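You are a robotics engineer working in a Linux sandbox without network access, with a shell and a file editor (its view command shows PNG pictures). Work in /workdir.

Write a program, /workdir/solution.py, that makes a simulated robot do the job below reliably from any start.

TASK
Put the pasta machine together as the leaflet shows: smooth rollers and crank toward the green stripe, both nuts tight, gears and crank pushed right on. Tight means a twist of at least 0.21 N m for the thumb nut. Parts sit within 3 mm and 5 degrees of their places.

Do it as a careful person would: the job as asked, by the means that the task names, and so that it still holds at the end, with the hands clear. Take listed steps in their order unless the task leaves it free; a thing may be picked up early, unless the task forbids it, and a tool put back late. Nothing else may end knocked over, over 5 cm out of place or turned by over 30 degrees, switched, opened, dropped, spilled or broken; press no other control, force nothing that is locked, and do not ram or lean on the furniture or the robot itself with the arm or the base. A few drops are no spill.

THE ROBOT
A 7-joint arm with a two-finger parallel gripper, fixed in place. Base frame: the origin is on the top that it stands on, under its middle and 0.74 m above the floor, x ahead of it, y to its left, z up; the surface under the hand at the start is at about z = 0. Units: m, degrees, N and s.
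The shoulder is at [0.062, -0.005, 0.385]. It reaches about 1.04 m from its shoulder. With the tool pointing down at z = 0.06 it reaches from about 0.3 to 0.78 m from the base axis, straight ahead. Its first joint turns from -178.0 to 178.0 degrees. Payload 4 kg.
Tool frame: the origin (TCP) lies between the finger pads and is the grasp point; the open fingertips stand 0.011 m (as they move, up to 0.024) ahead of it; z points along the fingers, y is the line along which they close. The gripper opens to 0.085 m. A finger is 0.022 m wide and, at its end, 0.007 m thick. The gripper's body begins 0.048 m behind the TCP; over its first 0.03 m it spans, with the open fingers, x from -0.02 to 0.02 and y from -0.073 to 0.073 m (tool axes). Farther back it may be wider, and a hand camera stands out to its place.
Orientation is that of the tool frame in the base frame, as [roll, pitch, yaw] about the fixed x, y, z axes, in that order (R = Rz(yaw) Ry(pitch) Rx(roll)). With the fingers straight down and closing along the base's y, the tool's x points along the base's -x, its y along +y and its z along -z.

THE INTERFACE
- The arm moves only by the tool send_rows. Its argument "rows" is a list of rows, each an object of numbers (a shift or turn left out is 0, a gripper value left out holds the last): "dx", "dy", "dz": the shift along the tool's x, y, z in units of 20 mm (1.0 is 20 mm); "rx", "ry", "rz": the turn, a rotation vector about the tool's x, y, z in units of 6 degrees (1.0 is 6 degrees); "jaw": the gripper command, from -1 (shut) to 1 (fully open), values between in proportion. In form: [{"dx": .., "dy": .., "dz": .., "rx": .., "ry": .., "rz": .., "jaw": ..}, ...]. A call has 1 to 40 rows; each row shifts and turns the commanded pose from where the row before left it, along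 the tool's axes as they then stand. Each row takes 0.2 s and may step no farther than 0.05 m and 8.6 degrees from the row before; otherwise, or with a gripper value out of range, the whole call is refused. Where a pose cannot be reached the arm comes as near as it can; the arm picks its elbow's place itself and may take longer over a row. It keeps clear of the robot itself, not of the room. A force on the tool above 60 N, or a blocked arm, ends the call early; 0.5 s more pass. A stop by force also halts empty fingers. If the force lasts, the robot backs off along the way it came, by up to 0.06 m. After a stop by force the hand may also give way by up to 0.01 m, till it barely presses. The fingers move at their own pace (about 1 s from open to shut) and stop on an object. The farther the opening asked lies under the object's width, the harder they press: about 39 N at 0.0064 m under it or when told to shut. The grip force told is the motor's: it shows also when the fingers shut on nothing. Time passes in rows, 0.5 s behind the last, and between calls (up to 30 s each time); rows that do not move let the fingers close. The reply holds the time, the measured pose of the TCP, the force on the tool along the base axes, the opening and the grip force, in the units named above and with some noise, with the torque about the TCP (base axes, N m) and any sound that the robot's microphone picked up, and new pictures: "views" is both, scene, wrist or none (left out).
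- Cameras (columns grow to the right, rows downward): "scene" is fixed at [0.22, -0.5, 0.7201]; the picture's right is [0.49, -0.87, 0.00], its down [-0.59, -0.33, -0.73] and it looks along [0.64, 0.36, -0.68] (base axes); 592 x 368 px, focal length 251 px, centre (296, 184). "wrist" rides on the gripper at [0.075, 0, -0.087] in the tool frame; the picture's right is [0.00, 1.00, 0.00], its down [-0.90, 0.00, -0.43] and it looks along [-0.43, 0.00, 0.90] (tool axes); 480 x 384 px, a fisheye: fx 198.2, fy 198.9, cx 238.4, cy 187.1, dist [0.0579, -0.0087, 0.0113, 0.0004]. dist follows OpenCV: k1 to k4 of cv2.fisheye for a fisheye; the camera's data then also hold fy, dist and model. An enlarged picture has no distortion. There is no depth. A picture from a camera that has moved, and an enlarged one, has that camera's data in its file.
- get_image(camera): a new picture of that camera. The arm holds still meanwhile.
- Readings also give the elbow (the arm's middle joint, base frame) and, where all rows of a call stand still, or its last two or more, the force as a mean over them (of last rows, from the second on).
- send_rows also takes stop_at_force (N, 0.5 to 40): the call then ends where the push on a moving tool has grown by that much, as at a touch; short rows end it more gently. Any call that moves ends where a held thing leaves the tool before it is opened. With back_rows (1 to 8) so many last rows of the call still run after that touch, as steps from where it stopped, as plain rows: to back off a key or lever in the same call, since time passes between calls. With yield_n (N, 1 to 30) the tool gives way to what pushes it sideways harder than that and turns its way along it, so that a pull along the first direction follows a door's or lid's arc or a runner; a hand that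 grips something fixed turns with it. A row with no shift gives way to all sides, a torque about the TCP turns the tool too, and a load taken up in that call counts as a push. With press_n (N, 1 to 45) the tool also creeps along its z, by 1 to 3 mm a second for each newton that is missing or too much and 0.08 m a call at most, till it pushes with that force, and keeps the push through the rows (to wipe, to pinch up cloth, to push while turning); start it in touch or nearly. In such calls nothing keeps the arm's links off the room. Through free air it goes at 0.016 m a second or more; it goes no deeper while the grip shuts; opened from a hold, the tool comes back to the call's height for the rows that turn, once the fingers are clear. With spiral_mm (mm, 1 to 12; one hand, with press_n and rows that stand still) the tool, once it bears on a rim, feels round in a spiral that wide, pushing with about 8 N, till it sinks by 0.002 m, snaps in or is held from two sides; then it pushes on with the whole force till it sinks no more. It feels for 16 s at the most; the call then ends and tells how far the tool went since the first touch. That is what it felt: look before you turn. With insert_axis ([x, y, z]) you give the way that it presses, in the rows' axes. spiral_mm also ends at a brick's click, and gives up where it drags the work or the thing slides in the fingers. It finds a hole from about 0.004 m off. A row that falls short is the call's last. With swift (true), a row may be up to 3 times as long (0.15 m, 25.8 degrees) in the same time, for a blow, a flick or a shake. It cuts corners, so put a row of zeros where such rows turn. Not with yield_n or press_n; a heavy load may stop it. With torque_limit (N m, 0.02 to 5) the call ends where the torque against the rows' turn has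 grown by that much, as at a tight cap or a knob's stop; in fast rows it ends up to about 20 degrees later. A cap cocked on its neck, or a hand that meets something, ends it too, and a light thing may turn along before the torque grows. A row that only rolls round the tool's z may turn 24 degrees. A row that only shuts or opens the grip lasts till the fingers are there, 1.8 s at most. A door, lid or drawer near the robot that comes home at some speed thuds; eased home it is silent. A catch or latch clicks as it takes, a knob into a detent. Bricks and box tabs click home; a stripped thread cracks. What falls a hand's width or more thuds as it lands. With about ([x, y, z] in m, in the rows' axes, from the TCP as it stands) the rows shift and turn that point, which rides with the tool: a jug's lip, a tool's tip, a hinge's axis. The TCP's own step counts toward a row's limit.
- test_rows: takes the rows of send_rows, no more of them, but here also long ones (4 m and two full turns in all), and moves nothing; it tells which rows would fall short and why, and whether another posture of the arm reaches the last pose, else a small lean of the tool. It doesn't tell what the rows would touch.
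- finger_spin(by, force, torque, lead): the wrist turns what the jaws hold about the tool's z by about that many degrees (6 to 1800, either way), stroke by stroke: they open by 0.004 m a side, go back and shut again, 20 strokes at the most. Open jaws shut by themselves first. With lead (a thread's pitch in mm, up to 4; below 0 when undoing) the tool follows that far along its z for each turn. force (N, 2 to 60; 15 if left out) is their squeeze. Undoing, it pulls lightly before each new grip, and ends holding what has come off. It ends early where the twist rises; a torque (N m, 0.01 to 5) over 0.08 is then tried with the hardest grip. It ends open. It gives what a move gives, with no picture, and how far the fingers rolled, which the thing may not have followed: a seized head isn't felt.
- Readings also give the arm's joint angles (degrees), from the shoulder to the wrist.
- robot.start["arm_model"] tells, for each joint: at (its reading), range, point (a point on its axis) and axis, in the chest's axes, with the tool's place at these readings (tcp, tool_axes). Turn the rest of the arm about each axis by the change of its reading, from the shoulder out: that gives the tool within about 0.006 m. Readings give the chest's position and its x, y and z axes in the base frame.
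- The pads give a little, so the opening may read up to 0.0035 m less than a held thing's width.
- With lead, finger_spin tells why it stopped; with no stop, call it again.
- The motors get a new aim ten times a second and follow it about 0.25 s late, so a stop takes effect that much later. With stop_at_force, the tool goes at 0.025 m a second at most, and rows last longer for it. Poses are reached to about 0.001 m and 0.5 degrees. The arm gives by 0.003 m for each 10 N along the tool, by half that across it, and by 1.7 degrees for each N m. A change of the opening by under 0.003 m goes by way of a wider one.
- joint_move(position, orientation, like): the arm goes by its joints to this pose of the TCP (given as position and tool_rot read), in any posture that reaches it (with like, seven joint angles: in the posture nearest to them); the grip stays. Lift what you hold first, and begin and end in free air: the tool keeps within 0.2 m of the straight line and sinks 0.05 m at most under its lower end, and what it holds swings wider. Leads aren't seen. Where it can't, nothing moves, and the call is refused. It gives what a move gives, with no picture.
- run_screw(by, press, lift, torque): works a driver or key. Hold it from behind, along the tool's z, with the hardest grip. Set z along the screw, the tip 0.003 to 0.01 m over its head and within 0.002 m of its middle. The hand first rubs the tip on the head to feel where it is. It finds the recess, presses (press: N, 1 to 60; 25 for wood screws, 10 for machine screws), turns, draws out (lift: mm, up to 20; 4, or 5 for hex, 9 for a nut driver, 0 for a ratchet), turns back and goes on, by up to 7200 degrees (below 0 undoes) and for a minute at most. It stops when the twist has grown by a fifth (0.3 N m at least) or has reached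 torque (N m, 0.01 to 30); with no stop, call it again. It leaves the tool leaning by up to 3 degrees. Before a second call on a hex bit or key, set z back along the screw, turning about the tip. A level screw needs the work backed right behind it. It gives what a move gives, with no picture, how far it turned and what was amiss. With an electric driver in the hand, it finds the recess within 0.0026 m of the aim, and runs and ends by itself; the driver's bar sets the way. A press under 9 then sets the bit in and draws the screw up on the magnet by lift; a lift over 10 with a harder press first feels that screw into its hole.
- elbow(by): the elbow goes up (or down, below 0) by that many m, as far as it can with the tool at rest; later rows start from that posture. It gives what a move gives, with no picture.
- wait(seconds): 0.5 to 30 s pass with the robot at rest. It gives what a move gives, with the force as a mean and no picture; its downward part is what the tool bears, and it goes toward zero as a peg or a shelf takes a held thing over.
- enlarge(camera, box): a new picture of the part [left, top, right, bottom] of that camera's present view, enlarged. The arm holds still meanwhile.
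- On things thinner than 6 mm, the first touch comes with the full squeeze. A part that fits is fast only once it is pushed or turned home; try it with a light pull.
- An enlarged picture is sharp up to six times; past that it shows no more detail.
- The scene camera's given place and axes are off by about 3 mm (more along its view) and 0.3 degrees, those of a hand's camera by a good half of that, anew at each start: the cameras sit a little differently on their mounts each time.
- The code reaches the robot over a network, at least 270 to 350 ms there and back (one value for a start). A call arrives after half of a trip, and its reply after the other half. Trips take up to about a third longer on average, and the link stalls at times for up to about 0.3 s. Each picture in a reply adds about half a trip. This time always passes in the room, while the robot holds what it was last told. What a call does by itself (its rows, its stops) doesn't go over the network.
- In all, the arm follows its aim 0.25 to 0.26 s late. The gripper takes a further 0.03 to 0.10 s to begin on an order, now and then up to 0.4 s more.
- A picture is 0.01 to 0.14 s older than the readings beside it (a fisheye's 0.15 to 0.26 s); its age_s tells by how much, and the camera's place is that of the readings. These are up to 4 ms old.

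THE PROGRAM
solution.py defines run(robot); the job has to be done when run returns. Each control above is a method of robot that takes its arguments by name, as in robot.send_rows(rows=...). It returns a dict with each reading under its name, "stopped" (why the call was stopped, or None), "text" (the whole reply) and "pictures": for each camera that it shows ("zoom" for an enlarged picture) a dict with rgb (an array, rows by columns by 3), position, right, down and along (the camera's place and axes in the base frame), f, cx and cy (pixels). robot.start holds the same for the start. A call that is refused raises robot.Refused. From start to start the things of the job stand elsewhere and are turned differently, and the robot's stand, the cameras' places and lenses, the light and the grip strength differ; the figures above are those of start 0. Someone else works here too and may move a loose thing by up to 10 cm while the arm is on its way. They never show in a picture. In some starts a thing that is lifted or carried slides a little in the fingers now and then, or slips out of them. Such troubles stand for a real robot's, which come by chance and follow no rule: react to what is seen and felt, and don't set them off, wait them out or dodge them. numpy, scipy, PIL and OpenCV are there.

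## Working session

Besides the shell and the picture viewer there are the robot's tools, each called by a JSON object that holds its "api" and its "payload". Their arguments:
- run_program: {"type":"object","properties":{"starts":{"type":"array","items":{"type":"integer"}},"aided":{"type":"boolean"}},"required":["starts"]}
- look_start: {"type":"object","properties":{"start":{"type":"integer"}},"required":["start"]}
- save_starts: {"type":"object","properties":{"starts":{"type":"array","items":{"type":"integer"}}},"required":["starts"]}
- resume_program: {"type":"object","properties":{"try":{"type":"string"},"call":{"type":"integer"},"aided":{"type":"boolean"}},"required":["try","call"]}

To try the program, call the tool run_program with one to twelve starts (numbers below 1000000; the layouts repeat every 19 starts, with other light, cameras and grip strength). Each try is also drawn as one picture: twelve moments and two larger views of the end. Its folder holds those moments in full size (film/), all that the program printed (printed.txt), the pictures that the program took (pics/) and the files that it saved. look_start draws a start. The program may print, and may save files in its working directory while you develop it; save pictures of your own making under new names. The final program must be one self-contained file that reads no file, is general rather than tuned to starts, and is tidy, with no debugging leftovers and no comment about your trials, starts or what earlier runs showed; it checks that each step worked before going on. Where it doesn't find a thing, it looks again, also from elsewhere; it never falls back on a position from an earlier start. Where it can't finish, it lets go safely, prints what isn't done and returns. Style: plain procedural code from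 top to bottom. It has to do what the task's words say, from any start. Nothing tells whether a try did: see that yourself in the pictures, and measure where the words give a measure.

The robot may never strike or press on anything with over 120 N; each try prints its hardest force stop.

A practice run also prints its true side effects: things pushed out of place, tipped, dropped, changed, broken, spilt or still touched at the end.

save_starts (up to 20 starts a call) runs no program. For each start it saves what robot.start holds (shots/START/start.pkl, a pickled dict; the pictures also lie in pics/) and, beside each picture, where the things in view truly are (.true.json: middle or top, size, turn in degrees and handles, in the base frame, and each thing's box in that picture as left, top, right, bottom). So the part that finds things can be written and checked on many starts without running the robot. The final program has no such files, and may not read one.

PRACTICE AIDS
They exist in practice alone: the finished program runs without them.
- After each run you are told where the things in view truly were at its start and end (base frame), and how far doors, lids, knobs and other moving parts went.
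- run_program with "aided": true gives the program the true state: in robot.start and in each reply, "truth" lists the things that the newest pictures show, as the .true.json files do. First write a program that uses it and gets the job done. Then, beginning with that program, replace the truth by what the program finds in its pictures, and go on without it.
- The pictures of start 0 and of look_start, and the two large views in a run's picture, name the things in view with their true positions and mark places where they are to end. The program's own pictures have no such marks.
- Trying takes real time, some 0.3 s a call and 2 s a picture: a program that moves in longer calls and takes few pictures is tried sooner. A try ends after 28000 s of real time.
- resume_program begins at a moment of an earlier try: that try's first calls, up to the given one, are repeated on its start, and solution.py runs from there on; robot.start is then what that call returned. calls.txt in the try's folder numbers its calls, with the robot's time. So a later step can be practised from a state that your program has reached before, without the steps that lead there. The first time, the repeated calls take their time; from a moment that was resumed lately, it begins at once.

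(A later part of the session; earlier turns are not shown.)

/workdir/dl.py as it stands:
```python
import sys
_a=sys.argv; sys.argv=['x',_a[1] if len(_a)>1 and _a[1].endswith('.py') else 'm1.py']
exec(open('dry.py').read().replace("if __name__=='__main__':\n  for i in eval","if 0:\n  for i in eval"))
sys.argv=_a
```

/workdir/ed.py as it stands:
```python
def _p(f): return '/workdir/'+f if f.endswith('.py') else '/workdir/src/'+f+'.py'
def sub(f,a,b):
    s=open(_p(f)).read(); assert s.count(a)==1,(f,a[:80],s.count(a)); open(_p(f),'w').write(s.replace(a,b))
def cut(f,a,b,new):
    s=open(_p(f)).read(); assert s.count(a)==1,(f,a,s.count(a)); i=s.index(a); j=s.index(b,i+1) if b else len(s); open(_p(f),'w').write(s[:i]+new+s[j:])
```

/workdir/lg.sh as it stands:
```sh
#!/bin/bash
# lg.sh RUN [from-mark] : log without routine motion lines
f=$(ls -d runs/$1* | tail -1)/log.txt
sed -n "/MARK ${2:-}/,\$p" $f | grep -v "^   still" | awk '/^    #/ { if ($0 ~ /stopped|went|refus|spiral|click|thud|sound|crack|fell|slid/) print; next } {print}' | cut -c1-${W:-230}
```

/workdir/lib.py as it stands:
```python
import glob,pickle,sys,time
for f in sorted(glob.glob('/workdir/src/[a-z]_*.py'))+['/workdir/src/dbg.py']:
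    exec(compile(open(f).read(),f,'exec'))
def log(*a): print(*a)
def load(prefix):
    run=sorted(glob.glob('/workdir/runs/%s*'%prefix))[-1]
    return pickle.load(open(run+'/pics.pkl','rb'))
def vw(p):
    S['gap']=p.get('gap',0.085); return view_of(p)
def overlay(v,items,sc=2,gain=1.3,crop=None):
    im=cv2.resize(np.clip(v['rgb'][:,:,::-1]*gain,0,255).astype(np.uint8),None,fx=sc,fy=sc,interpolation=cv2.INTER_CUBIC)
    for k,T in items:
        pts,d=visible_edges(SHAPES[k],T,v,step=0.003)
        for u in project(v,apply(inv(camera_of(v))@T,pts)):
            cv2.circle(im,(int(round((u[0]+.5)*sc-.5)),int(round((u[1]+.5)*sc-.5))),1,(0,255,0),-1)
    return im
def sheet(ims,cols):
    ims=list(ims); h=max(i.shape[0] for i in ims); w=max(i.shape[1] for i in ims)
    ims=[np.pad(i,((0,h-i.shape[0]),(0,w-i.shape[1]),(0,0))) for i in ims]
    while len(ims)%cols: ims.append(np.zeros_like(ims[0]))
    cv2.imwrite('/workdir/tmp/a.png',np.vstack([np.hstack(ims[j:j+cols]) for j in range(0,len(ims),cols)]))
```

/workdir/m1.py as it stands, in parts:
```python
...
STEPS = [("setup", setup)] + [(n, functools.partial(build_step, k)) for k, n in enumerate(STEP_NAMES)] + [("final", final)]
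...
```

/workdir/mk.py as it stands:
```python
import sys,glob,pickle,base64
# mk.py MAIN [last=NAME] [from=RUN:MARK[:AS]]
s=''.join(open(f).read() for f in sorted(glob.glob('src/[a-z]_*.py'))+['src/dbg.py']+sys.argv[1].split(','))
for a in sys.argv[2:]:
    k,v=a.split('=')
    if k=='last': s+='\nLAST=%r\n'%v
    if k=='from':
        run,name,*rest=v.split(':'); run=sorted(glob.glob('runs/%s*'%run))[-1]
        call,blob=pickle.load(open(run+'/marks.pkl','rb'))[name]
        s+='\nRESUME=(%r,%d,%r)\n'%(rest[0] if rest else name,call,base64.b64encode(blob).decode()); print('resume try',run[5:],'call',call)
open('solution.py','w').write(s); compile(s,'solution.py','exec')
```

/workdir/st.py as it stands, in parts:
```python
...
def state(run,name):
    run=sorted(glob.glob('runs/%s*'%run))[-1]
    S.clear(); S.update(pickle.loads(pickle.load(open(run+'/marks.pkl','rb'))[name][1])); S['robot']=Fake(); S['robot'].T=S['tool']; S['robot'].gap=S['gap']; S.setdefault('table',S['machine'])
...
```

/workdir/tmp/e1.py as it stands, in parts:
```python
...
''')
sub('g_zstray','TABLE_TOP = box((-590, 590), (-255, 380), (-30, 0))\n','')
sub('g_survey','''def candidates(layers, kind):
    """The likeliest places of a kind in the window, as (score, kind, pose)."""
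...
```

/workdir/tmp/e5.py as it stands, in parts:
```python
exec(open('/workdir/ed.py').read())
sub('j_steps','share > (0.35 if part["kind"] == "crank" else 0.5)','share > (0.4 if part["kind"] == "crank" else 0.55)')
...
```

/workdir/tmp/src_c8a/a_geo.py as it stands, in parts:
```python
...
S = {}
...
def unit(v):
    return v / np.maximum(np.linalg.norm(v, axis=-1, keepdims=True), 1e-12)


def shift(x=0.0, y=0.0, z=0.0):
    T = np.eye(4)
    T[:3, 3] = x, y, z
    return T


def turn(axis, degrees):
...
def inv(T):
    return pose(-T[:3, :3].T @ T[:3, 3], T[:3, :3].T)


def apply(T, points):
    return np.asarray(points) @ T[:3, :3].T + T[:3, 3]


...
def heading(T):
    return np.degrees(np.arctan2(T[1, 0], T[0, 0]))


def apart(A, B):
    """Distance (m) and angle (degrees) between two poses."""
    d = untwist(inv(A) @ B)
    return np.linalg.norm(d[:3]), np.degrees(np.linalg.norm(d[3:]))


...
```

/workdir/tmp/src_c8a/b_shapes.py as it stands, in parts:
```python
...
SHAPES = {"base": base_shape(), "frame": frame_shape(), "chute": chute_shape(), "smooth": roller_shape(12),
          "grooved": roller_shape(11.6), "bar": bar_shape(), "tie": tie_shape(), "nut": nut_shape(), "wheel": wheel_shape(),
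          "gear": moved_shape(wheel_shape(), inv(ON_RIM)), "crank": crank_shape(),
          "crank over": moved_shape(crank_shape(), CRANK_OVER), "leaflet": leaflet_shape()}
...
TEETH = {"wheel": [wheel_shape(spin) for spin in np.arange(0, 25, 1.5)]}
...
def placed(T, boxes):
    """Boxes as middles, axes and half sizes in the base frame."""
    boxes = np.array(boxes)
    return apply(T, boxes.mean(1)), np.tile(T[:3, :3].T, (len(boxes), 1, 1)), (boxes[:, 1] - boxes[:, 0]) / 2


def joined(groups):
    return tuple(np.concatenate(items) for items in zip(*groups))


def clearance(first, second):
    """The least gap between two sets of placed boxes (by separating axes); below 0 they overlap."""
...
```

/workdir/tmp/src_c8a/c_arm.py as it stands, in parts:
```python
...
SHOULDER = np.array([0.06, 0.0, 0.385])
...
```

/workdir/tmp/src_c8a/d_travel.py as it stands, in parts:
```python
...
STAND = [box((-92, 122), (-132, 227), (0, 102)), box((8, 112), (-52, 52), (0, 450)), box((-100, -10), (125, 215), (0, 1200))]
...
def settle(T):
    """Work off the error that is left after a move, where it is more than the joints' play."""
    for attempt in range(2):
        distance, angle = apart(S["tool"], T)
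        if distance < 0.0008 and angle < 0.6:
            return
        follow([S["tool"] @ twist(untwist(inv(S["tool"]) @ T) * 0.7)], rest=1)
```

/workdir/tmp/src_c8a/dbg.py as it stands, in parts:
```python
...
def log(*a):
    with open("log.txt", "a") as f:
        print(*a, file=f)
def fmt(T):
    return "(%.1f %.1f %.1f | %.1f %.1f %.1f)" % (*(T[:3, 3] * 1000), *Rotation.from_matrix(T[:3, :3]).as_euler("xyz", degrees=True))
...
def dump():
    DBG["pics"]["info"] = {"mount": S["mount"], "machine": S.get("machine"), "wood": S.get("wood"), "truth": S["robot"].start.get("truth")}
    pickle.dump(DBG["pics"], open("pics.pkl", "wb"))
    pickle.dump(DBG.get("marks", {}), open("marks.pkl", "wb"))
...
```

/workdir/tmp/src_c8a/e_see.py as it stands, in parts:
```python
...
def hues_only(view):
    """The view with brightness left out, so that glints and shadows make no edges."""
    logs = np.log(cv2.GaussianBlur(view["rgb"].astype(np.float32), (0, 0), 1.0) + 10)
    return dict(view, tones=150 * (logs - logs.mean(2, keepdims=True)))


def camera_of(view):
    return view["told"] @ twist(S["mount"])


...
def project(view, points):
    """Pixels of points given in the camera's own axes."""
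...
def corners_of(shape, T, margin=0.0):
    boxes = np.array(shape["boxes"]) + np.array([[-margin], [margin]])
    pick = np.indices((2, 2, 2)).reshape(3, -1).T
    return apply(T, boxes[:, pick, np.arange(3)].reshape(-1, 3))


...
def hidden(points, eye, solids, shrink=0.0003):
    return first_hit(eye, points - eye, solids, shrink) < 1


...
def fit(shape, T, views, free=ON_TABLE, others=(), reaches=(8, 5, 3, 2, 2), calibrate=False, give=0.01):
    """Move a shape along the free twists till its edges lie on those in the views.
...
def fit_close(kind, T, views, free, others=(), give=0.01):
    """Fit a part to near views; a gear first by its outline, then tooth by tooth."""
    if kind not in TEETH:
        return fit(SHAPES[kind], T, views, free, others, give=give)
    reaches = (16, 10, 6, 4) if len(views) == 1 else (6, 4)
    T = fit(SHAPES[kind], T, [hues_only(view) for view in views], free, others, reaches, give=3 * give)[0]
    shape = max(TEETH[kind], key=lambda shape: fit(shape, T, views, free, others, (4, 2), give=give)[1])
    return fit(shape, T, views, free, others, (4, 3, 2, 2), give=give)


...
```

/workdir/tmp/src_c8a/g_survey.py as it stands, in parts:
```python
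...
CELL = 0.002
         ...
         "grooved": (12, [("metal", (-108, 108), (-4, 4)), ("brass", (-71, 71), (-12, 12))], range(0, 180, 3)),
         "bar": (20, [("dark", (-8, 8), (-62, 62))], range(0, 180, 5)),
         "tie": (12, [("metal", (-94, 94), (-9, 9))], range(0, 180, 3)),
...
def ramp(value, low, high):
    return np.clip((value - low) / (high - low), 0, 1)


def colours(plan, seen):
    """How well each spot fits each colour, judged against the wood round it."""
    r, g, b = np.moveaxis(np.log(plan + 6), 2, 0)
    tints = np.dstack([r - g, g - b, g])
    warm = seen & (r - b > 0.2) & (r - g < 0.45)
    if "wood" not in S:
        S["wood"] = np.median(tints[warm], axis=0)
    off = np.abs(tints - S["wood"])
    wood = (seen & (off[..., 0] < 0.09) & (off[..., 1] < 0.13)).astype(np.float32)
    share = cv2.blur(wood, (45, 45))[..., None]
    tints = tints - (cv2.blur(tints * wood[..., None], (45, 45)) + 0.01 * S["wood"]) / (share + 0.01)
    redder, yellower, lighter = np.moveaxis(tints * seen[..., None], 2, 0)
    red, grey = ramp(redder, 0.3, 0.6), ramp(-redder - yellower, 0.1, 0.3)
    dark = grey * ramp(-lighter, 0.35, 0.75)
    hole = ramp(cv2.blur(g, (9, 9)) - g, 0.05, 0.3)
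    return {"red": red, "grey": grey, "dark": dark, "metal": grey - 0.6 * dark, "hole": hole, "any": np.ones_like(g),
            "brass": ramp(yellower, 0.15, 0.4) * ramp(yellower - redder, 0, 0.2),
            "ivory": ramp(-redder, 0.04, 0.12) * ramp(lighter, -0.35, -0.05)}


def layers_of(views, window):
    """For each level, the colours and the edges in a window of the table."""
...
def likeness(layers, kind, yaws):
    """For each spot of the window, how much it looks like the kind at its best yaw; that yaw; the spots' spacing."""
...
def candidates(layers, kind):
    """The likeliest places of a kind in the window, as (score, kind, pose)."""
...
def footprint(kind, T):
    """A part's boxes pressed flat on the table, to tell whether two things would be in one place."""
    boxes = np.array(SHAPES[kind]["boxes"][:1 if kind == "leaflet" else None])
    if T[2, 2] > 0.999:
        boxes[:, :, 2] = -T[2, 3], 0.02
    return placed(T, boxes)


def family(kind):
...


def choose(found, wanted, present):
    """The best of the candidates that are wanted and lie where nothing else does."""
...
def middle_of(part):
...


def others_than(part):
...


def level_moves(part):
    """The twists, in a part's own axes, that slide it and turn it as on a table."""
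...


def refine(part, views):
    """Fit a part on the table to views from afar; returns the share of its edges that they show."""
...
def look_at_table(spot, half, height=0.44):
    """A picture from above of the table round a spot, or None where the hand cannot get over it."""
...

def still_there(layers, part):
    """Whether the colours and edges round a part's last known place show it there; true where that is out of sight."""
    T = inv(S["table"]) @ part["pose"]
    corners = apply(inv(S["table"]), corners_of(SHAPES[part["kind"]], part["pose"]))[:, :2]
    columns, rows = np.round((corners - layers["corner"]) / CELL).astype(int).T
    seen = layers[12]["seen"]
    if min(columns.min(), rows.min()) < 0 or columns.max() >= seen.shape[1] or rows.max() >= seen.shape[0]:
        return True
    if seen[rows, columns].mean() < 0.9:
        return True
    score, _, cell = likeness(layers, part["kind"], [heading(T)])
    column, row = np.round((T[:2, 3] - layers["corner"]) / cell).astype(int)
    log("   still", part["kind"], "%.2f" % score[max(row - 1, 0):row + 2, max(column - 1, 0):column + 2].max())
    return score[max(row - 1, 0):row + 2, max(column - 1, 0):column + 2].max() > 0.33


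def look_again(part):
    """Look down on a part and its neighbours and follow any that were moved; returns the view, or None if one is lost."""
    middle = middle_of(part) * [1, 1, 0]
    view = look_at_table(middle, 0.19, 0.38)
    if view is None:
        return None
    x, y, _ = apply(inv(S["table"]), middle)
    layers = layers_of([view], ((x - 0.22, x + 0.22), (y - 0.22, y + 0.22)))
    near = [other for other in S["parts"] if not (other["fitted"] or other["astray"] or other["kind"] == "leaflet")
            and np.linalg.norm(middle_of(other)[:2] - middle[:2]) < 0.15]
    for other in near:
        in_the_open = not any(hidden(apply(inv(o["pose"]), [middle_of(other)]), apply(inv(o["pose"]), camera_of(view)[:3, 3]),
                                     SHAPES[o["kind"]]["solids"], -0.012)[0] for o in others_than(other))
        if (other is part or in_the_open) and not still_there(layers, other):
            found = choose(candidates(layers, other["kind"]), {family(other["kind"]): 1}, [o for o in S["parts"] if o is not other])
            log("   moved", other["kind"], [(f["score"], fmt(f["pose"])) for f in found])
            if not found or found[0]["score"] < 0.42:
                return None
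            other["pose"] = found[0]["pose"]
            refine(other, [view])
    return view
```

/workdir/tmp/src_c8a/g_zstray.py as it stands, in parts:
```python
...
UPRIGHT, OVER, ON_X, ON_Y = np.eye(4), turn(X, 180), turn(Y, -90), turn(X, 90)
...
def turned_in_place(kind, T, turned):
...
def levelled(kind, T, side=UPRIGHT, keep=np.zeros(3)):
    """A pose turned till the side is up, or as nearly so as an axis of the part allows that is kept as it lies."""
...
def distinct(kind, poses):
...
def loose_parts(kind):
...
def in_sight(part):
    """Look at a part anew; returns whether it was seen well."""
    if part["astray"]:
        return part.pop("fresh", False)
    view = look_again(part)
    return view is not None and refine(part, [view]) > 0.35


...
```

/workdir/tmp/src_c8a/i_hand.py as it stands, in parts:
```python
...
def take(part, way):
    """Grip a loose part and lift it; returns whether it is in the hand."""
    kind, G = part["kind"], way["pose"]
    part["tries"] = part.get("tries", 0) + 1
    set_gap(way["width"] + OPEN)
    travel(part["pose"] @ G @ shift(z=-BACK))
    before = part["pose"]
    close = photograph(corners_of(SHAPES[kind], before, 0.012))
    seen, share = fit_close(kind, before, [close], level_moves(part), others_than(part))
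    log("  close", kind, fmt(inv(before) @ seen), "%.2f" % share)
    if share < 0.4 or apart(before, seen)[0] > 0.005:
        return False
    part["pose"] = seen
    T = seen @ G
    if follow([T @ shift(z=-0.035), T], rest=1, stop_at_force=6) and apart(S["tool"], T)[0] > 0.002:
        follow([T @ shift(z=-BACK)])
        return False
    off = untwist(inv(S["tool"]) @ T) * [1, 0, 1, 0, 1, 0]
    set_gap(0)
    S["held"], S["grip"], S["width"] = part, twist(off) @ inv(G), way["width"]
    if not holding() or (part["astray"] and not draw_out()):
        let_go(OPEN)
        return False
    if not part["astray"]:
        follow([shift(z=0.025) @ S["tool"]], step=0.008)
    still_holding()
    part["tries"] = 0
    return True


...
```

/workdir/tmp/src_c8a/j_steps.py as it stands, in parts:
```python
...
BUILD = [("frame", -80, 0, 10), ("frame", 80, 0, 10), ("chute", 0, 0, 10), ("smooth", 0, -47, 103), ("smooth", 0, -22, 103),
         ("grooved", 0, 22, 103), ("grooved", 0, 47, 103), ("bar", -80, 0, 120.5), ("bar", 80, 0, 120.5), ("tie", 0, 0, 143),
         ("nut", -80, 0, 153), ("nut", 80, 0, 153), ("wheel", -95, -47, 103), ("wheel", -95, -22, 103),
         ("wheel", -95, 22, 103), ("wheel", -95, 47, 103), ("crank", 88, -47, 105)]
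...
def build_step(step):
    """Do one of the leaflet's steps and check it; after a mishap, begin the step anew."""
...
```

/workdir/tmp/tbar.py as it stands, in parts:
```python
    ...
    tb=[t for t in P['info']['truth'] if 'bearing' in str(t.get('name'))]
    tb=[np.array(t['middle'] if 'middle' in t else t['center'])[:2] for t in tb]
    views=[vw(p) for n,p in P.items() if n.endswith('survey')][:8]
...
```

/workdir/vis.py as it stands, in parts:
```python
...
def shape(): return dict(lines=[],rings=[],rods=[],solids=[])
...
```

```bash
cd /workdir && python3 - <<'E'
import pickle
P=pickle.load(open('/workdir/runs/027_start44/pics.pkl','rb')); print(P['info']['truth'][1])
E
```

```text
{'name': 'bearing bar', 'centre': [0.791, -0.298, 0.011], 'size': [0.016, 0.124, 0.023], 'yaw': 51.0, 'tilt': 0, 'foot_top_z': [0.0, 0.023]}
```

```bash
cd /workdir && sed -i "s/np.array(t\['middle'\] if 'middle' in t else t\['center'\])/np.array(t['centre'])/" tmp/tbar.py && (python3 tmp/tbar.py 0 > tmp/o0.txt 2>&1 & python3 tmp/tbar.py 1 > tmp/o1.txt 2>&1; wait; cat tmp/o0.txt tmp/o1.txt | sort | tail -30)
```

```text
22   0.60 f0.00/0.00   0.69 f0.00/0.00   0.69 f0.30/0.00
23   0.56 f0.00/0.00   0.61 f0.00/0.00   0.61 f0.00/0.00
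24   0.61 f0.00/0.00   0.69 f0.00/0.00   0.69 f0.00/0.00
25   0.53 f0.00/0.00   0.70 f0.00/0.00   0.71 f0.00/0.00
27   0.53 f0.00/0.00   0.71 f0.00/0.00   0.72 f0.00/0.00
28   0.53 f0.00/0.00   0.66 f0.00/0.00   0.66 f0.00/0.00
30   0.61 f0.00/0.00   0.70 f0.00/0.00   0.70 f0.31/0.00
31   0.47 f0.00/0.00   0.63 f0.00/0.00   0.63 f0.35/0.00
34   0.62 f0.00/0.00   0.73 f0.00/0.00   0.73 f0.00/0.00
35   0.60 f0.00/0.00   0.64 f0.00/0.00   0.64 f0.00/0.00
36   0.50 f0.00/0.00   0.68 f0.00/0.00   0.69 f0.32/0.00
37   0.63 f0.00/0.00   0.69 f0.00/0.00   0.69 f0.36/0.00
38   0.49 f0.00/0.00   0.67 f0.00/0.00   0.68 f0.42/0.00
39   0.48 f0.00/0.00   0.67 f0.33/0.00   0.68 f0.36/0.00
40   0.00 f0.00/0.00   0.58 f0.00/0.00   0.62 f0.00/0.00
41   0.51 f0.00/0.00   0.67 f0.00/0.00   0.67 f0.00/0.00
42   0.50 f0.00/0.00   0.62 f0.00/0.00   0.64 f0.00/0.00
43   0.65 f0.00/0.00   0.68 f0.00/0.00   0.68 f0.00/0.00
44   0.44 f0.00/0.00   0.66 f0.00/0.00   0.68 f0.00/0.00
45   0.44 f0.00/0.00   0.62 f0.00/0.00   0.64 f0.00/0.00
46   0.51 f0.00/0.00   0.69 f0.00/0.00   0.69 f0.00/0.00
47   0.44 f0.00/0.00   0.66 f0.00/0.00   0.67 f0.00/0.00
48   0.52 f0.00/0.00   0.62 f0.00/0.00   0.63 f0.00/0.00
49   0.64 f0.00/0.00   0.71 f0.00/0.00   0.71 f0.00/0.00
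```

```bash
cd /workdir && python3 - <<'E'
exec(open('/workdir/ed.py').read())
sub('g_survey','"bar": (20, [("dark",','"bar": (20, [("dull",')
sub('g_survey','''    return {"red": red, "grey": grey, "dark": dark, "metal": grey - 0.6 * dark, "hole": hole, "any": np.ones_like(g),
''','''    return {"red": red, "grey": grey, "dark": dark, "metal": grey - 0.6 * dark, "hole": hole, "any": np.ones_like(g),
            "dull": grey * ramp(-lighter, 0, 0.42),
''')
cut('g_survey','def look_again(part):',None,'''def look_again(part):
    """Look down on a part and its neighbours and follow any that were moved; returns the view, or None if the part is gone."""
    middle = middle_of(part) * [1, 1, 0]
    view = look_at_table(middle, 0.19, 0.38)
    if view is None:
        return None
    x, y, _ = apply(inv(S["table"]), middle)
    layers = layers_of([view], ((x - 0.22, x + 0.22), (y - 0.22, y + 0.22)))
    eye = camera_of(view)[:3, 3]
    near = [other for other in S["parts"] if not (other["fitted"] or other["astray"] or other["kind"] == "leaflet")
            and np.linalg.norm(middle_of(other)[:2] - middle[:2]) < 0.15]
    for other in near:
        if (other is part or in_the_open(other, eye)) and not still_there(layers, other) and refine(dict(other), [view], other) < 0.65:
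            found = choose(candidates(layers, other["kind"]), {family(other["kind"]): 1}, [o for o in S["parts"] if o is not other])
            log("   moved", other["kind"], [(f["score"], fmt(f["pose"])) for f in found])
            if found and found[0]["score"] > 0.42:
                other.update(pose=found[0]["pose"], tries=0)
                refine(other, [view])
            elif other is part:
                return None
    return view
''')
sub('g_survey','''not still_there(layers, other) and refine(dict(other), [view], other) < 0.65:''','''not still_there(layers, other, view):''')
cut('g_survey','def still_there(layers, part):','    T = inv(S["table"])','''def in_the_open(part, eye):
    """Whether nothing stands between the eye and a part's middle."""
    return not any(hidden(apply(inv(other["pose"]), [middle_of(part)]), apply(inv(other["pose"]), eye),
                          SHAPES[other["kind"]]["solids"], -0.012)[0] for other in others_than(part))


def still_there(layers, part, view):
    """Whether the colours or the edges round a part's last known place show it there; true where that is out of sight."""
''')
sub('g_survey','''    return score[max(row - 1, 0):row + 2, max(column - 1, 0):column + 2].max() > 0.33
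''','''    if score[max(row - 1, 0):row + 2, max(column - 1, 0):column + 2].max() > 0.33:
        return True
    return fit(SHAPES[part["kind"]], part["pose"], [view], level_moves(part), others_than(part), (3, 2, 2), give=0.002)[1] > 0.65
''')
sub('g_zstray','''    view = look_again(part)
    return view is not None and refine(part, [view]) > 0.35
''','''    for attempt in range(2):
        before, view = part["pose"], look_again(part)
        share = 0 if view is None else refine(part, [view])
        if apart(before, part["pose"])[0] < 0.02:
            break
    return share > 0.35
''')
sub('i_hand','if share < 0.4 or apart(before, seen)[0] > 0.005:','if share < 0.3 or apart(before, seen)[0] > 0.005:')
E
grep -n "TINTS" src/*.py | head -3; sed -n '/^def still_there/,/^def look_again/p' src/g_survey.py; grep -h "^  close" runs/02[37]_*/log.txt | awk '$NF<0.42' | cut -c1-70
```

```text
src/g_zstray.py:9:TINTS = {"frame": "red", "chute": "grey", "smooth": "metal", "grooved": "brass", "bar": "dark", "tie": "metal",
src/g_zstray.py:40:    tint = np.clip(colours(rgb, np.ones(rgb.shape[:2], bool))[TINTS[kind]], 0, 1).ravel()
src/g_zstray.py:237:    tint = np.clip(layers[12][TINTS[kind]], 0, 1)
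def still_there(layers, part, view):
    """Whether the colours or the edges round a part's last known place show it there; true where that is out of sight."""
    T = inv(S["table"]) @ part["pose"]
    corners = apply(inv(S["table"]), corners_of(SHAPES[part["kind"]], part["pose"]))[:, :2]
    columns, rows = np.round((corners - layers["corner"]) / CELL).astype(int).T
    seen = layers[12]["seen"]
    if min(columns.min(), rows.min()) < 0 or columns.max() >= seen.shape[1] or rows.max() >= seen.shape[0]:
        return True
    if seen[rows, columns].mean() < 0.9:
        return True
    score, _, cell = likeness(layers, part["kind"], [heading(T)])
    column, row = np.round((T[:2, 3] - layers["corner"]) / cell).astype(int)
    log("   still", part["kind"], "%.2f" % score[max(row - 1, 0):row + 2, max(column - 1, 0):column + 2].max())
    if score[max(row - 1, 0):row + 2, max(column - 1, 0):column + 2].max() > 0.33:
        return True
    return fit(SHAPES[part["kind"]], part["pose"], [view], level_moves(part), others_than(part), (3, 2, 2), give=0.002)[1] > 0.65


def look_again(part):
  close wheel (-1.3 3.3 0.0 | 0.0 0.0 3.6) 0.24
  close wheel (2.7 3.9 0.0 | 0.0 0.0 0.0) 0.24
  close wheel (1.2 -1.4 0.0 | 0.0 0.0 -3.9) 0.06
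  close wheel (-2.5 0.2 0.0 | 0.0 0.0 -4.4) 0.10
  close wheel (1.3 1.1 0.0 | 0.0 0.0 1.4) 0.16
  close wheel (2.7 -2.2 0.0 | 0.0 0.0 -1.5) 0.16
  close wheel (-0.6 -3.7 0.0 | 0.0 0.0 -4.4) 0.05
  close wheel (2.6 -4.4 0.0 | 0.0 0.0 -0.8) 0.16
  close smooth (0.4 0.5 0.0 | 0.0 0.0 0.5) 0.19
  close smooth (1.2 0.1 0.0 | 0.0 0.0 0.8) 0.14
  close wheel (0.0 0.0 0.0 | 0.0 0.0 0.0) 0.00
  close wheel (-2.1 -3.0 0.0 | 0.0 0.0 -1.6) 0.05
  close wheel (-1.9 -0.9 0.0 | 0.0 0.0 -0.3) 0.06
  close wheel (0.0 0.0 0.0 | 0.0 0.0 0.0) 0.00
  close grooved (0.5 1.2 0.0 | 0.0 0.0 -0.5) 0.25
  close grooved (0.2 -0.7 0.0 | 0.0 0.0 0.4) 0.29
  close grooved (0.3 -0.5 0.0 | 0.0 0.0 0.9) 0.37
  close chute (-0.7 0.2 0.0 | 0.0 0.0 -0.0) 0.37
  close smooth (0.2 0.9 0.0 | 0.0 0.0 0.5) 0.38
  close smooth (1.1 -0.5 0.0 | 0.0 0.0 -0.3) 0.41
  close chute (0.8 1.3 0.0 | 0.0 0.0 -2.7) 0.14
  close wheel (-4.4 2.5 0.0 | 0.0 0.0 4.3) 0.21
  close wheel (3.2 4.8 0.0 | 0.0 0.0 3.7) 0.15
  close grooved (-0.3 2.0 0.0 | 0.0 0.0 1.9) 0.01
  close smooth (-0.2 0.2 0.0 | 0.0 0.0 0.9) 0.30
  close smooth (-0.1 -1.7 0.0 | 0.0 0.0 -0.3) 0.40
  close smooth (-2.8 4.6 0.0 | 0.0 0.0 2.7) 0.05
  close smooth (-2.9 -2.1 0.0 | 0.0 0.0 2.3) 0.21
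```

```bash
cd /workdir && W=150 ./lg.sh 027_start41 gear2 | sed -n '1,/MARK gear3/p' | grep -v "^    found" | cut -c1-170; cat > tmp/tclose.py <<'E'
exec(open('lib.py').read())
ims=[]
for r in ('023_start27','023_start31','027_start46','027_start40'):
    P=load(r); S['mount']=P['info']['mount']; S['machine']=P['info']['machine']; S['held']=None
    for n,p in P.items():
        if 'close_smooth' in n or 'close_grooved' in n:
            k=n.split('_')[-1]; S['parts']=p['parts']; v=vw(p)
            part=min([q for q in p['parts'] if q['kind']==k and not q['fitted']],key=lambda q:np.linalg.norm(q['pose'][:3,3]-p['tool'][:3,3]))
            T,s=fit_close(k,part['pose'],[v],level_moves(part),others_than(part))
            T2,s2=fit_close(k,part['pose'],[hues_only(v)],level_moves(part),others_than(part))
            print(r,n,fmt(inv(part['pose'])@T),'%.2f'%s,fmt(inv(part['pose'])@T2),'%.2f'%s2)
            if s<0.3 and len(ims)<3: ims.append(overlay(v,[(k,T)],1.1))
if ims: sheet(ims,3)
E
python3 tmp/tclose.py
```

```text
== MARK gear2 call 352 real 1839
plan gear (-8.7 -182.5 0.0 | 0.0 0.0 0.0) None
stand None
stage gear ('(-0.0 -0.0 25.9 | 0.0 -0.0 36.0)', '(220.0 -140.0 0.0 | 0.0 0.0 0.0)')
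  close gear (-0.0 0.0 0.0 | 0.0 0.0 0.0) 0.79
    #361 t1314 (222.8 -140.9 56.6 | -0.1 0.1 36.1) F [-0.8  0.4  0. ] M [0. 0. 0.] g0.0/26 q 26 50 8 106 -15 24 -16 stopped in row 12: the held thing 
MISHAP Dropped('it slipped from the fingers') gear
  FOUND gear False (190.9 -147.4 0.0 | 0.0 0.0 -108.9)
plan gear (-23.6 -226.7 0.0 | 0.0 0.0 0.0) None
stand ('(14.4 -5.2 25.6 | 0.0 -50.0 160.0)', '(60.0 -160.0 0.0 | 0.0 0.0 -30.0)')
  close gear (0.7 0.4 0.0 | 0.0 0.0 0.0) 0.87
  held gear (0.7 -0.1 -0.8 | -0.0 -0.5 0.0) 0.55 (1.2 0.8 -1.2 | 0.1 -3.8 -0.2) 0.64
    #399 t1423 (75.8 -168.7 28.4 | 0.2 40.2 -30.0) F [-0.  -0.6  0.6] M [ 0.06  0.01 -0.01] g24.0/32 q 50 76 41 79 -3 44 -106 stopped in row 6: FORCE
plan wheel (59.8 -159.3 0.0 | 0.0 0.0 -30.2) ('(-11.5 0.0 31.3 | 0.0 -0.0 0.0)', '(-109.0 -22.0 103.0 | 0.0 0.0 0.0)')
  close wheel (-0.2 -0.2 0.0 | 0.0 0.0 0.1) 0.85
  held wheel (-0.0 0.4 0.3 | -0.0 -0.1 0.0) 0.81 (-0.0 0.4 0.5 | -0.0 -0.3 0.1) 0.82
  in -2.6
  seat wheel (2.6 -0.9 0.6 | -0.2 -0.3 0.2)
    #420 t1469 (-112.8 -21.6 132.4 | -0.1 0.5 0.1) F [-0.6 -0.1 -0.1] M [0.01 0.01 0.01] g12.0/0 q -24 56 -18 72 18 54 -41 stopped in row 18: FORCE
  pushed to 101.8
  check wheel (0.6 -0.7 -1.2 | 0.0 0.0 0.0) 0.57 machine (0.6 -0.2 0.0 | 0.0 0.0 -0.3) 0.60 1
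== MARK gear3 call 422 real 2076
023_start27 036_close_smooth (0.2 0.6 0.0 | 0.0 0.0 0.6) 0.19 (1.5 -0.0 0.0 | 0.0 0.0 -0.0) 0.09
023_start27 038_close_smooth (-0.8 0.2 0.0 | 0.0 0.0 0.9) 0.15 (-0.4 -2.6 0.0 | 0.0 0.0 -1.2) 0.13
023_start27 060_close_smooth (-1.2 -0.7 0.0 | 0.0 0.0 0.1) 0.63 (-0.9 -0.7 0.0 | 0.0 0.0 -0.1) 0.35
023_start27 064_close_smooth (-1.9 -0.1 0.0 | 0.0 0.0 0.1) 0.54 (-1.7 -0.2 0.0 | 0.0 0.0 0.1) 0.30
023_start27 070_close_grooved (-0.6 -0.5 0.0 | 0.0 0.0 0.1) 0.70 (-0.7 -0.4 0.0 | 0.0 0.0 0.2) 0.85
023_start27 074_close_grooved (-0.2 0.8 0.0 | 0.0 0.0 0.0) 0.66 (-0.0 0.8 0.0 | 0.0 0.0 -0.0) 0.84
023_start31 042_close_smooth (0.9 0.5 0.0 | 0.0 0.0 0.5) 0.52 (1.1 0.5 0.0 | 0.0 0.0 -0.3) 0.36
023_start31 046_close_smooth (-0.3 -0.8 0.0 | 0.0 0.0 -0.4) 0.46 (-0.2 0.3 0.0 | 0.0 0.0 2.0) 0.43
023_start31 050_close_grooved (0.3 2.9 0.0 | 0.0 0.0 -0.2) 0.77 (0.4 2.9 0.0 | 0.0 0.0 -0.1) 0.83
023_start31 056_close_grooved (0.4 1.4 0.0 | 0.0 0.0 -0.4) 0.25 (-0.1 4.2 0.0 | 0.0 0.0 -0.3) 0.86
023_start31 058_close_grooved (0.2 -0.7 0.0 | 0.0 0.0 0.5) 0.31 (-0.0 2.8 0.0 | 0.0 0.0 -1.5) 0.87
023_start31 070_close_grooved (0.4 2.7 0.0 | 0.0 0.0 -1.1) 0.61 (-0.1 3.3 0.0 | 0.0 0.0 -0.1) 0.80
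027_start46 036_close_smooth (-0.2 0.2 0.0 | 0.0 0.0 0.9) 0.30 (1.3 0.0 0.0 | 0.0 0.0 1.5) 0.31
027_start46 038_close_smooth (-0.1 -1.7 0.0 | 0.0 0.0 -0.3) 0.40 (1.3 0.4 0.0 | 0.0 0.0 1.7) 0.29
027_start46 042_close_smooth (-0.8 0.3 0.0 | 0.0 0.0 0.1) 0.61 (-1.2 1.3 0.0 | 0.0 0.0 0.8) 0.44
027_start46 046_close_grooved (-0.4 3.3 0.0 | 0.0 0.0 -0.3) 0.74 (-0.3 3.2 0.0 | 0.0 0.0 -0.2) 0.80
027_start46 050_close_grooved (0.1 0.9 0.0 | 0.0 0.0 -0.3) 0.78 (0.5 0.9 0.0 | 0.0 0.0 -0.3) 0.79
027_start40 036_close_smooth (-0.1 1.0 0.0 | 0.0 0.0 0.5) 0.51 (0.1 2.1 0.0 | 0.0 0.0 -1.0) 0.46
027_start40 040_close_smooth (0.2 1.0 0.0 | 0.0 0.0 0.5) 0.37 (0.9 -1.2 0.0 | 0.0 0.0 0.8) 0.38
027_start40 042_close_smooth (1.1 -0.5 0.0 | 0.0 0.0 -0.4) 0.40 (2.0 -1.0 0.0 | 0.0 0.0 0.8) 0.40
027_start40 046_close_grooved (-1.0 0.1 0.0 | 0.0 0.0 0.2) 0.65 (-1.1 0.1 0.0 | 0.0 0.0 0.2) 0.80
027_start40 050_close_grooved (0.6 1.9 0.0 | 0.0 0.0 -1.3) 0.77 (0.5 2.0 0.0 | 0.0 0.0 -1.2) 0.81
```

View /workdir/tmp/a.png

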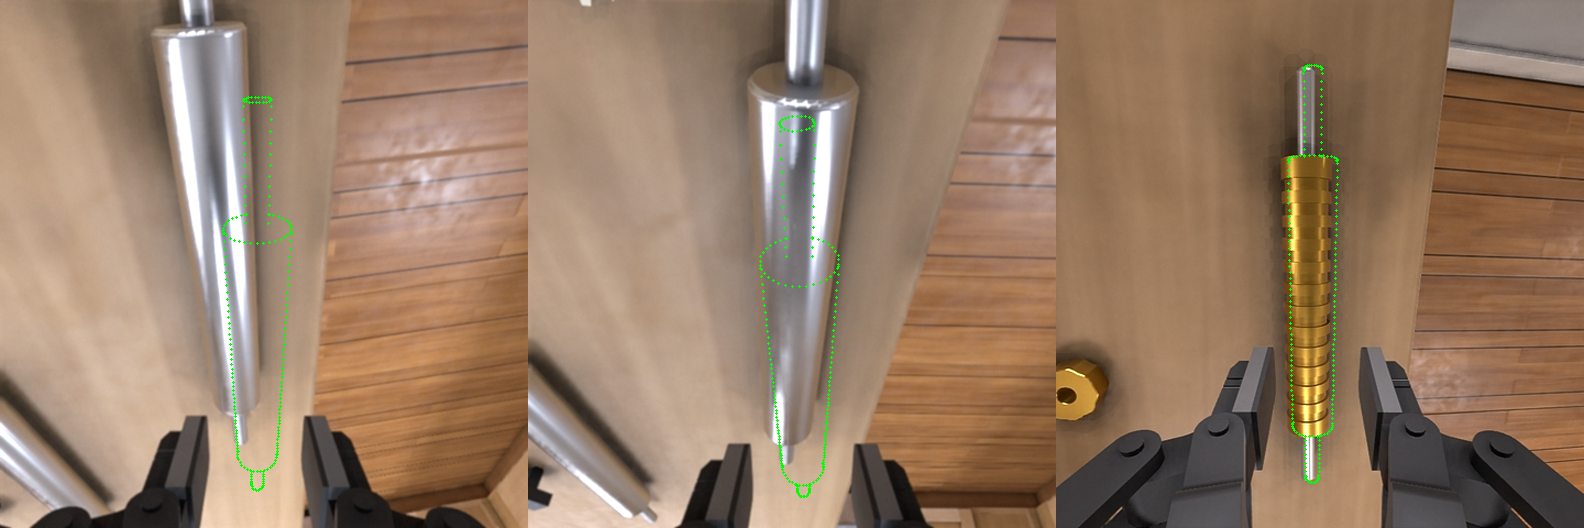

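```bash
cd /workdir && W=150 ./lg.sh 027_start41 | grep -B6 -A12 "close wheel.* 0\.21" | grep -v "^    found" | cut -c1-150; grep -n "def slide_to_edges" -A24 src/*.py | cut -d- -f3- | cut -c1-150
```

```text
plan gear (-116.6 -143.3 0.0 | 0.0 0.0 0.0) None
stand ('(15.3 -0.0 25.6 | 0.0 -50.0 180.0)', '(240.0 -160.0 0.0 | 0.0 0.0 -30.0)')
  close gear (0.8 -0.3 0.0 | 0.0 0.0 0.0) 0.78
  held gear (0.5 0.1 -0.6 | 0.0 -0.5 -0.0) 0.59 (0.7 -0.2 -0.7 | 0.1 -1.3 -0.1) 0.56
    #293 t1150 (256.4 -170.0 27.4 | -0.4 40.2 -30.0) F [ 0.1 -0.2  0.6] M [-0.01  0.02  0.02] g23.6/32 q 57 69 17 84 22 53 -140 stopped in row 7: FORC
plan wheel (239.3 -156.6 0.0 | 0.0 0.0 56.5) ('(-11.5 0.0 31.3 | 0.0 -0.0 0.0)', '(-109.0 -47.0 103.0 | 0.0 0.0 0.0)')
  close wheel (-4.4 2.5 0.0 | 0.0 0.0 4.3) 0.21
plan wheel (243.4 -151.0 0.0 | 0.0 0.0 61.7) ('(-11.5 0.0 31.3 | 0.0 -0.0 0.0)', '(-109.0 -47.0 103.0 | 0.0 0.0 0.0)')
  close wheel (3.2 4.8 0.0 | 0.0 0.0 3.7) 0.15
  FOUND wheel False (238.8 -162.3 0.0 | 0.0 0.0 150.2)
plan wheel (238.8 -162.5 0.0 | 0.0 0.0 150.4) ('(-11.5 0.0 31.3 | 0.0 -0.0 0.0)', '(-109.0 -47.0 103.0 | 0.0 0.0 0.0)')
src/f_machine.py:66:def slide_to_edges(shape, T, views, ranges, free=ON_TABLE, others=(), blur=2.0):
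    """Try a grid of small moves; returns the poses whose edges lie on more contrast than those next to them, best first."""
    poses = T @ twists(np.stack(np.meshgrid(*ranges, indexing="ij"), -1).reshape(-1, len(ranges)) @ free)
    score = contrast(edges_to_match(shape, T, views, others, blur), poses)
    peaks = np.nonzero(maximum_filter(score.reshape([len(steps) for steps in ranges]), 3).ravel() == score)[0]
    return list(poses[peaks[np.argsort(-score[peaks])][:4]])


def edge_field(tones):
    """Each pixel's edge as a vector at twice the angle of its normal; strong edges all count alike."""
    gx, gy = cv2.Sobel(tones, cv2.CV_32F, 1, 0) / 8, cv2.Sobel(tones, cv2.CV_32F, 0, 1) / 8
    xx, yy, xy = (gx * gx).sum(2), (gy * gy).sum(2), (gx * gy).sum(2)
    return np.stack([xx - yy, 2 * xy], -1) / (xx + yy + 25)[..., None]


def span(half, step):
    return np.arange(-round(half / step), round(half / step) + 1) * step


def fitted_parts():
    return [part for part in S["parts"] if part["fitted"] and part["kind"] != "base"]


def move_machine(T):
    """Take the machine, with all that is fitted on it, to stand at a new pose."""
```

```bash
cd /workdir && grep -n "^def levelled" -A16 src/g_zstray.py | cut -d- -f2- ; sed -n '/^def as_it_lies/,/options = /p' src/g_zstray.py; grep -n "^ON_RIM\|^TEETH\|^CRANK_OVER\|^OVER\|^UPRIGHT" -A1 src/*.py | cut -c1-200
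```

```text
159:def levelled(kind, T, side=UPRIGHT, keep=np.zeros(3)):
    """A pose turned till the side is up, or as nearly so as an axis of the part allows that is kept as it lies."""
    up = unit(T[2, :3] - keep * (T[2, :3] @ keep) + 1e-9)
    return turned_in_place(kind, T, pose([0, 0, 0], Rotation.align_vectors([up], [side[2, :3]])[0].as_matrix()))


def distinct(kind, poses):
    chosen = []
    for T in poses:
        if all(unlike(kind, T, other) > 0.003 for other in chosen):
            chosen.append(T)
    return chosen


def find_fallen(kind, views, spot):
    """Search the views for a part near a spot; returns its likeliest pose and the share of its edges that they show."""
    space = carve(kind, views, np.r_[spot[:2] - 0.2, -0.006], (134, 134, 74))
def as_it_lies(kind, T):
    """A loose part at a pose, with the upper of its alike sides as its top; it is astray unless it lies level on the table."""
    T, kind = T @ OTHER_WAY_UP.get(kind, UPRIGHT), family(kind)
    if kind in ("smooth", "grooved"):
        T = levelled(kind, T, keep=X)
    elif kind in ("tie", "nut", "gear") and T[2, 2] < 0:
        T = turned_in_place(kind, T, OVER)
    options = [(kind, T)]
src/b_shapes.py:175:ON_RIM = shift(z=0.012) @ turn(Y, 90) @ shift(z=-0.007)
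src/b_shapes.py:176:CRANK_OVER = shift(z=0.01) @ turn(X, 180) @ shift(z=-0.01)
src/b_shapes.py-177-OTHER_WAY_UP = {"wheel": ON_RIM, "crank over": CRANK_OVER}
--
src/b_shapes.py:184:TEETH = {"wheel": [wheel_shape(spin) for spin in np.arange(0, 25, 1.5)]}
src/b_shapes.py:185:TEETH["gear"] = [moved_shape(shape, inv(ON_RIM)) for shape in TEETH["wheel"]]
src/b_shapes.py-186-
--
src/g_zstray.py:12:UPRIGHT, OVER, ON_X, ON_Y = np.eye(4), turn(X, 180), turn(Y, -90), turn(X, 90)
src/g_zstray.py-13-SIDES = {"frame": [UPRIGHT, ON_X, ON_Y, OVER], "chute": [UPRIGHT], "smooth": [UPRIGHT, ON_X], "grooved": [UPRIGHT, ON_X],
```

```bash
cd /workdir && grep -n "levelled(" src/*.py | cut -c1-190; sed -n '/^def turned_in_place/,/^$/p' src/g_zstray.py; grep -n "^def turn" -A4 src/a_geo.py
```

```text
src/g_zstray.py:159:def levelled(kind, T, side=UPRIGHT, keep=np.zeros(3)):
src/g_zstray.py:180:            starts += [T, levelled(kind, T, side)] + [levelled(kind, T, side, length)] * int(abs(length @ side[2, :3]) < 0.5)
src/g_zstray.py:205:        T = levelled(kind, T, keep=X)
src/g_zstray.py:210:        options.append(("wheel", levelled("wheel", T @ inv(ON_RIM), keep=X)))
src/g_zstray.py:214:        level = levelled(name, found)
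def turned_in_place(kind, T, turned):
    middle = shift(*middle_of({"kind": kind, "pose": np.eye(4)}))
    return T @ middle @ turned @ inv(middle)

38:def turn(axis, degrees):
39-    x, y, z = axis
40-    K = np.array([[0, -z, y], [z, 0, -x], [-y, x, 0]])
41-    a = np.radians(degrees)
42-    T = np.eye(4)
```

```bash
cd /workdir && python3 - <<'E'
exec(open('/workdir/ed.py').read())
cut('g_zstray','def levelled(','def distinct(','''def levelled(kind, T, side=UPRIGHT, keep=None):
    """A pose turned till the side is up, or as nearly so as an axis of the part allows that is kept as it lies."""
    up, top = T[2, :3], side[2, :3]
    axis = unit(np.cross(top, up) + 1e-9) if keep is None else keep
    return turned_in_place(kind, T, turn(axis, np.degrees(np.arctan2(np.cross(top, up) @ axis, top @ up))))


''')
cut('g_survey','def still_there(layers, part, view):',None,'''def likeness_in_place(layers, part):
    """How much a part's last known place still looks like it; 1 where that place is out of sight."""
    T = inv(S["table"]) @ part["pose"]
    corners = apply(inv(S["table"]), corners_of(SHAPES[part["kind"]], part["pose"]))[:, :2]
    columns, rows = np.round((corners - layers["corner"]) / CELL).astype(int).T
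    seen = layers[12]["seen"]
    if min(columns.min(), rows.min()) < 0 or columns.max() >= seen.shape[1] or rows.max() >= seen.shape[0]:
        return 1.0
    if seen[rows, columns].mean() < 0.9:
        return 1.0
    score, _, cell = likeness(layers, part["kind"], [heading(T)])
    column, row = np.round((T[:2, 3] - layers["corner"]) / cell).astype(int)
    log("   still", part["kind"], "%.2f" % score[max(row - 1, 0):row + 2, max(column - 1, 0):column + 2].max())
    return score[max(row - 1, 0):row + 2, max(column - 1, 0):column + 2].max()


def look_again(part):
    """Look down on a part and its neighbours and follow any that were moved; returns the view, or None if the part is gone."""
    middle = middle_of(part) * [1, 1, 0]
    view = look_at_table(middle, 0.19, 0.38)
    if view is None:
        return None
    x, y, _ = apply(inv(S["table"]), middle)
    layers = layers_of([view], ((x - 0.22, x + 0.22), (y - 0.22, y + 0.22)))
    near = [other for other in S["parts"] if not (other["fitted"] or other["astray"] or other["kind"] == "leaflet")
            and np.linalg.norm(middle_of(other)[:2] - middle[:2]) < 0.15]
    for other in [part] + [other for other in near if other is not part and in_the_open(other, camera_of(view)[:3, 3])]:
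        score = likeness_in_place(layers, other)
        if score > 0.55:
            continue
        found = choose(candidates(layers, other["kind"]), {family(other["kind"]): 1}, [o for o in S["parts"] if o is not other])
        log("   moved", other["kind"], [(f["score"], fmt(f["pose"])) for f in found])
        if found and found[0]["score"] > max(score + 0.15, 0.42):
            other.update(pose=found[0]["pose"], tries=0)
            refine(other, [view])
        elif other is part and score < 0.2:
            return None
    return view
''')
sub('i_hand','if share < 0.3 or apart(before, seen)[0] > 0.005:','if share < (0.4 if part["tries"] == 1 else 0.25) or apart(before, seen)[0] > 0.005:')
sub('e_see','''    """Fit a part to near views; a gear first by its outline, then tooth by tooth."""
    if kind not in TEETH:
''','''    """Fit a part to near views; one with grooves or teeth first by its colour's outline, a gear then tooth by tooth."""
    if kind == "grooved" and give >= 0.01:
        T = fit(SHAPES[kind], T, [hues_only(view) for view in views], free, others, (12, 8, 5))[0]
        return fit(SHAPES[kind], T, views, free, others, (4, 3, 2, 2))
    if kind not in TEETH:
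''')
E
python3 tmp/tclose.py | grep grooved | cut -c1-80
cat > tmp/tagain.py <<'E'
exec(open('lib.py').read())
# replays look_again on stored 'again' pictures
LOGS=[]
def log(*a): LOGS.append(' '.join(map(str,a)))
for r in sys.argv[1:]:
    P=load(r); st=pickle.loads(pickle.load(open(sorted(glob.glob('runs/'+r+'*'))[-1]+'/marks.pkl','rb'))['frame1'][1])
    S.update(mount=st['mount'],machine=st['machine'],table=st['machine'],wood=st['wood'],held=None)
    n_ok=0
    for n,p in list(P.items()):
        if not n.endswith('again'): continue
        v=vw(p); S['parts']=[dict(q) for q in p['parts']]
        def off(q):
            px=project(v,apply(inv(camera_of(v)),middle_of(q)*[1,1,0])); return np.linalg.norm(px/np.array(v['rgb'].shape[1::-1])-0.5)
        part=min([q for q in S['parts'] if not q['fitted'] and q['kind']!='leaflet'],key=off)
        look_at_table=lambda *a: v
        LOGS.clear(); before=[q['pose'] for q in S['parts']]
        res=look_again(part)
        mv=[(q['kind'],fmt(inv(b)@q['pose'])) for q,b in zip(S['parts'],before) if q['pose'] is not b]
        if res is None or mv: print(r,n,part['kind'],res is None and 'GONE',mv,flush=True)
        else: n_ok+=1
        if r.endswith('44') and n_ok>3: break
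    print(r,'ok',n_ok)
E
(python3 tmp/tagain.py 023_start27 027_start44 027_start47 027_start41 027_start46 > tmp/o0.txt 2>&1 & python3 tmp/tagain.py 027_start40 027_start43 027_start49 027_start39 027_start42 > tmp/o1.txt 2>&1; wait; cat tmp/o0.txt tmp/o1.txt | cut -c1-200)
```

```text
023_start27 070_close_grooved (-0.6 -0.5 0.0 | 0.0 0.0 0.1) 0.69 (-0.6 -0.4 0.0 
023_start27 074_close_grooved (-0.2 0.8 0.0 | 0.0 0.0 0.0) 0.66 (-0.0 0.8 0.0 | 
023_start31 050_close_grooved (0.3 2.9 0.0 | 0.0 0.0 -0.2) 0.77 (0.4 2.9 0.0 | 0
023_start31 056_close_grooved (0.4 4.3 0.0 | 0.0 0.0 -0.3) 0.73 (-0.1 4.2 0.0 | 
023_start31 058_close_grooved (0.5 2.9 0.0 | 0.0 0.0 -1.6) 0.76 (-0.1 2.8 0.0 | 
023_start31 070_close_grooved (0.3 3.4 0.0 | 0.0 0.0 -0.2) 0.73 (0.3 3.3 0.0 | 0
027_start46 046_close_grooved (-0.4 3.3 0.0 | 0.0 0.0 -0.3) 0.74 (-0.3 3.2 0.0 |
027_start46 050_close_grooved (0.1 0.9 0.0 | 0.0 0.0 -0.3) 0.78 (0.5 0.9 0.0 | 0
027_start40 046_close_grooved (-0.9 0.1 0.0 | 0.0 0.0 0.2) 0.65 (-1.2 0.1 0.0 | 
027_start40 050_close_grooved (0.6 1.9 0.0 | 0.0 0.0 -1.3) 0.78 (0.5 2.0 0.0 | 0
023_start27 037_again smooth False [('smooth', '(-52.5 -13.2 0.0 | 0.0 0.0 -177.8)')]
023_start27 164_again wheel GONE []
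023_start27 165_again wheel GONE []
023_start27 188_again wheel GONE []
023_start27 190_again wheel GONE []
023_start27 213_again wheel GONE []
023_start27 215_again wheel GONE []
023_start27 229_again wheel False [('wheel', '(121.5 -122.6 0.0 | 0.0 0.0 97.3)')]
023_start27 258_again wheel GONE []
023_start27 259_again wheel GONE []
023_start27 ok 26
027_start44 ok 4
027_start47 061_again smooth False [('smooth', '(-57.5 19.8 0.0 | 0.0 0.0 41.2)'), ('bar', '(16.1 -16.5 0.0 | 0.0 0.0 -26.1)')]
027_start47 ok 24
027_start41 033_again chute False [('chute', '(27.3 47.2 0.0 | 0.0 0.0 -2.5)')]
027_start41 079_again wheel False [('wheel', '(-2.9 0.1 0.0 | 0.0 0.0 90.3)')]
027_start41 081_again wheel False [('wheel', '(-5.2 -2.6 0.0 | 0.0 0.0 93.5)')]
027_start41 ok 23
027_start46 ok 23
027_start40 055_again bar False [('bar', '(29.0 55.7 0.0 | 0.0 0.0 1.7)')]
027_start40 ok 24
027_start43 033_again chute False [('chute', '(25.0 66.1 0.0 | 0.0 0.0 -0.8)')]
027_start43 067_again smooth False [('gear', '(10.8 -1.7 0.0 | 0.0 0.0 0.0)')]
027_start43 ok 25
027_start49 ok 23
027_start39 036_again chute False [('chute', '(-19.1 95.3 0.0 | 0.0 0.0 -0.3)')]
027_start39 ok 25
027_start42 049_again grooved False [('grooved', '(22.3 66.3 0.0 | 0.0 0.0 61.3)')]
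027_start42 ok 21
```

```bash
cd /workdir && python3 mk.py m1.py && cat > tmp/tmove.py <<'E'
exec(open('st.py').read())
import copy
names=[n for n,f in STEPS]
runs=[r[5:] for r in sorted(glob.glob('runs/02[37]_*'))][int(sys.argv[1])::2]
for stepname in sys.argv[2].split(','):
  k=names.index(stepname)-1; kind=BUILD[k][0]; bad=[]; n=0
  for r in runs:
    for seed in range(int(sys.argv[3])):
        try: state(r,stepname)
        except KeyError: break
        S['robot'].last=0.03; S['held']=None
        rng=np.random.default_rng(seed*1000+int(r[-2:])); M=S['machine']
        ps=loose_parts(kind)
        if not ps or any(p['astray'] for p in S['parts']): break
        p=ps[rng.integers(len(ps))]
        for t in range(100):
            a=rng.uniform(0,6.28); d=rng.uniform(0.05,0.1); T=shift(d*np.cos(a),d*np.sin(a))@p['pose']@turn(Z,rng.uniform(-60,60)*(seed%2))
            m=apply(inv(M),corners_of(SHAPES[p['kind']],T))
            if m[:,1].min()>-0.25 and abs(m[:,0]).max()<0.58 and clearance(footprint(p['kind'],T),joined([placed(np.eye(4),STAND)]+[footprint(q['kind'],q['pose']) for q in S['parts'] if q is not p]))>0.01: break
        else: continue
        p['pose']=T; OUT.clear(); n+=1
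        try: build_step(k)
        except (Trouble,RuntimeError) as e:
            bad.append((r[-2:],seed)); print(' ',stepname,r[-2:],seed,fmt(inv(M)@T),'r %.2f'%np.linalg.norm(T[:2,3]-SHOULDER[:2]),str(e),flush=True)
            pickle.dump({k:v for k,v in S.items() if k!='robot'},open('tmp/bad_%s_%s_%d.pkl'%(stepname,r[-2:],seed),'wb'))
  print(stepname,n,'tried',len(bad),'bad',flush=True)
E
(timeout 560 python3 tmp/tmove.py 0 chute 6 > tmp/o0.txt 2>&1 & timeout 560 python3 tmp/tmove.py 1 chute 6 > tmp/o1.txt 2>&1; wait; cat tmp/o0.txt tmp/o1.txt | cut -c1-200)
```

```text
chute 66 tried 0 bad
  chute 35 0 (-400.8 79.4 0.0 | 0.0 0.0 22.1) r 0.83 it could not be taken
  chute 35 2 (-426.7 108.6 0.0 | 0.0 0.0 22.1) r 0.85 it could not be taken
  chute 45 0 (-416.3 121.7 0.0 | 0.0 0.0 122.5) r 0.84 it could not be taken
  chute 45 2 (-418.6 73.5 0.0 | 0.0 0.0 122.5) r 0.85 it could not be taken
chute 72 tried 4 bad
```

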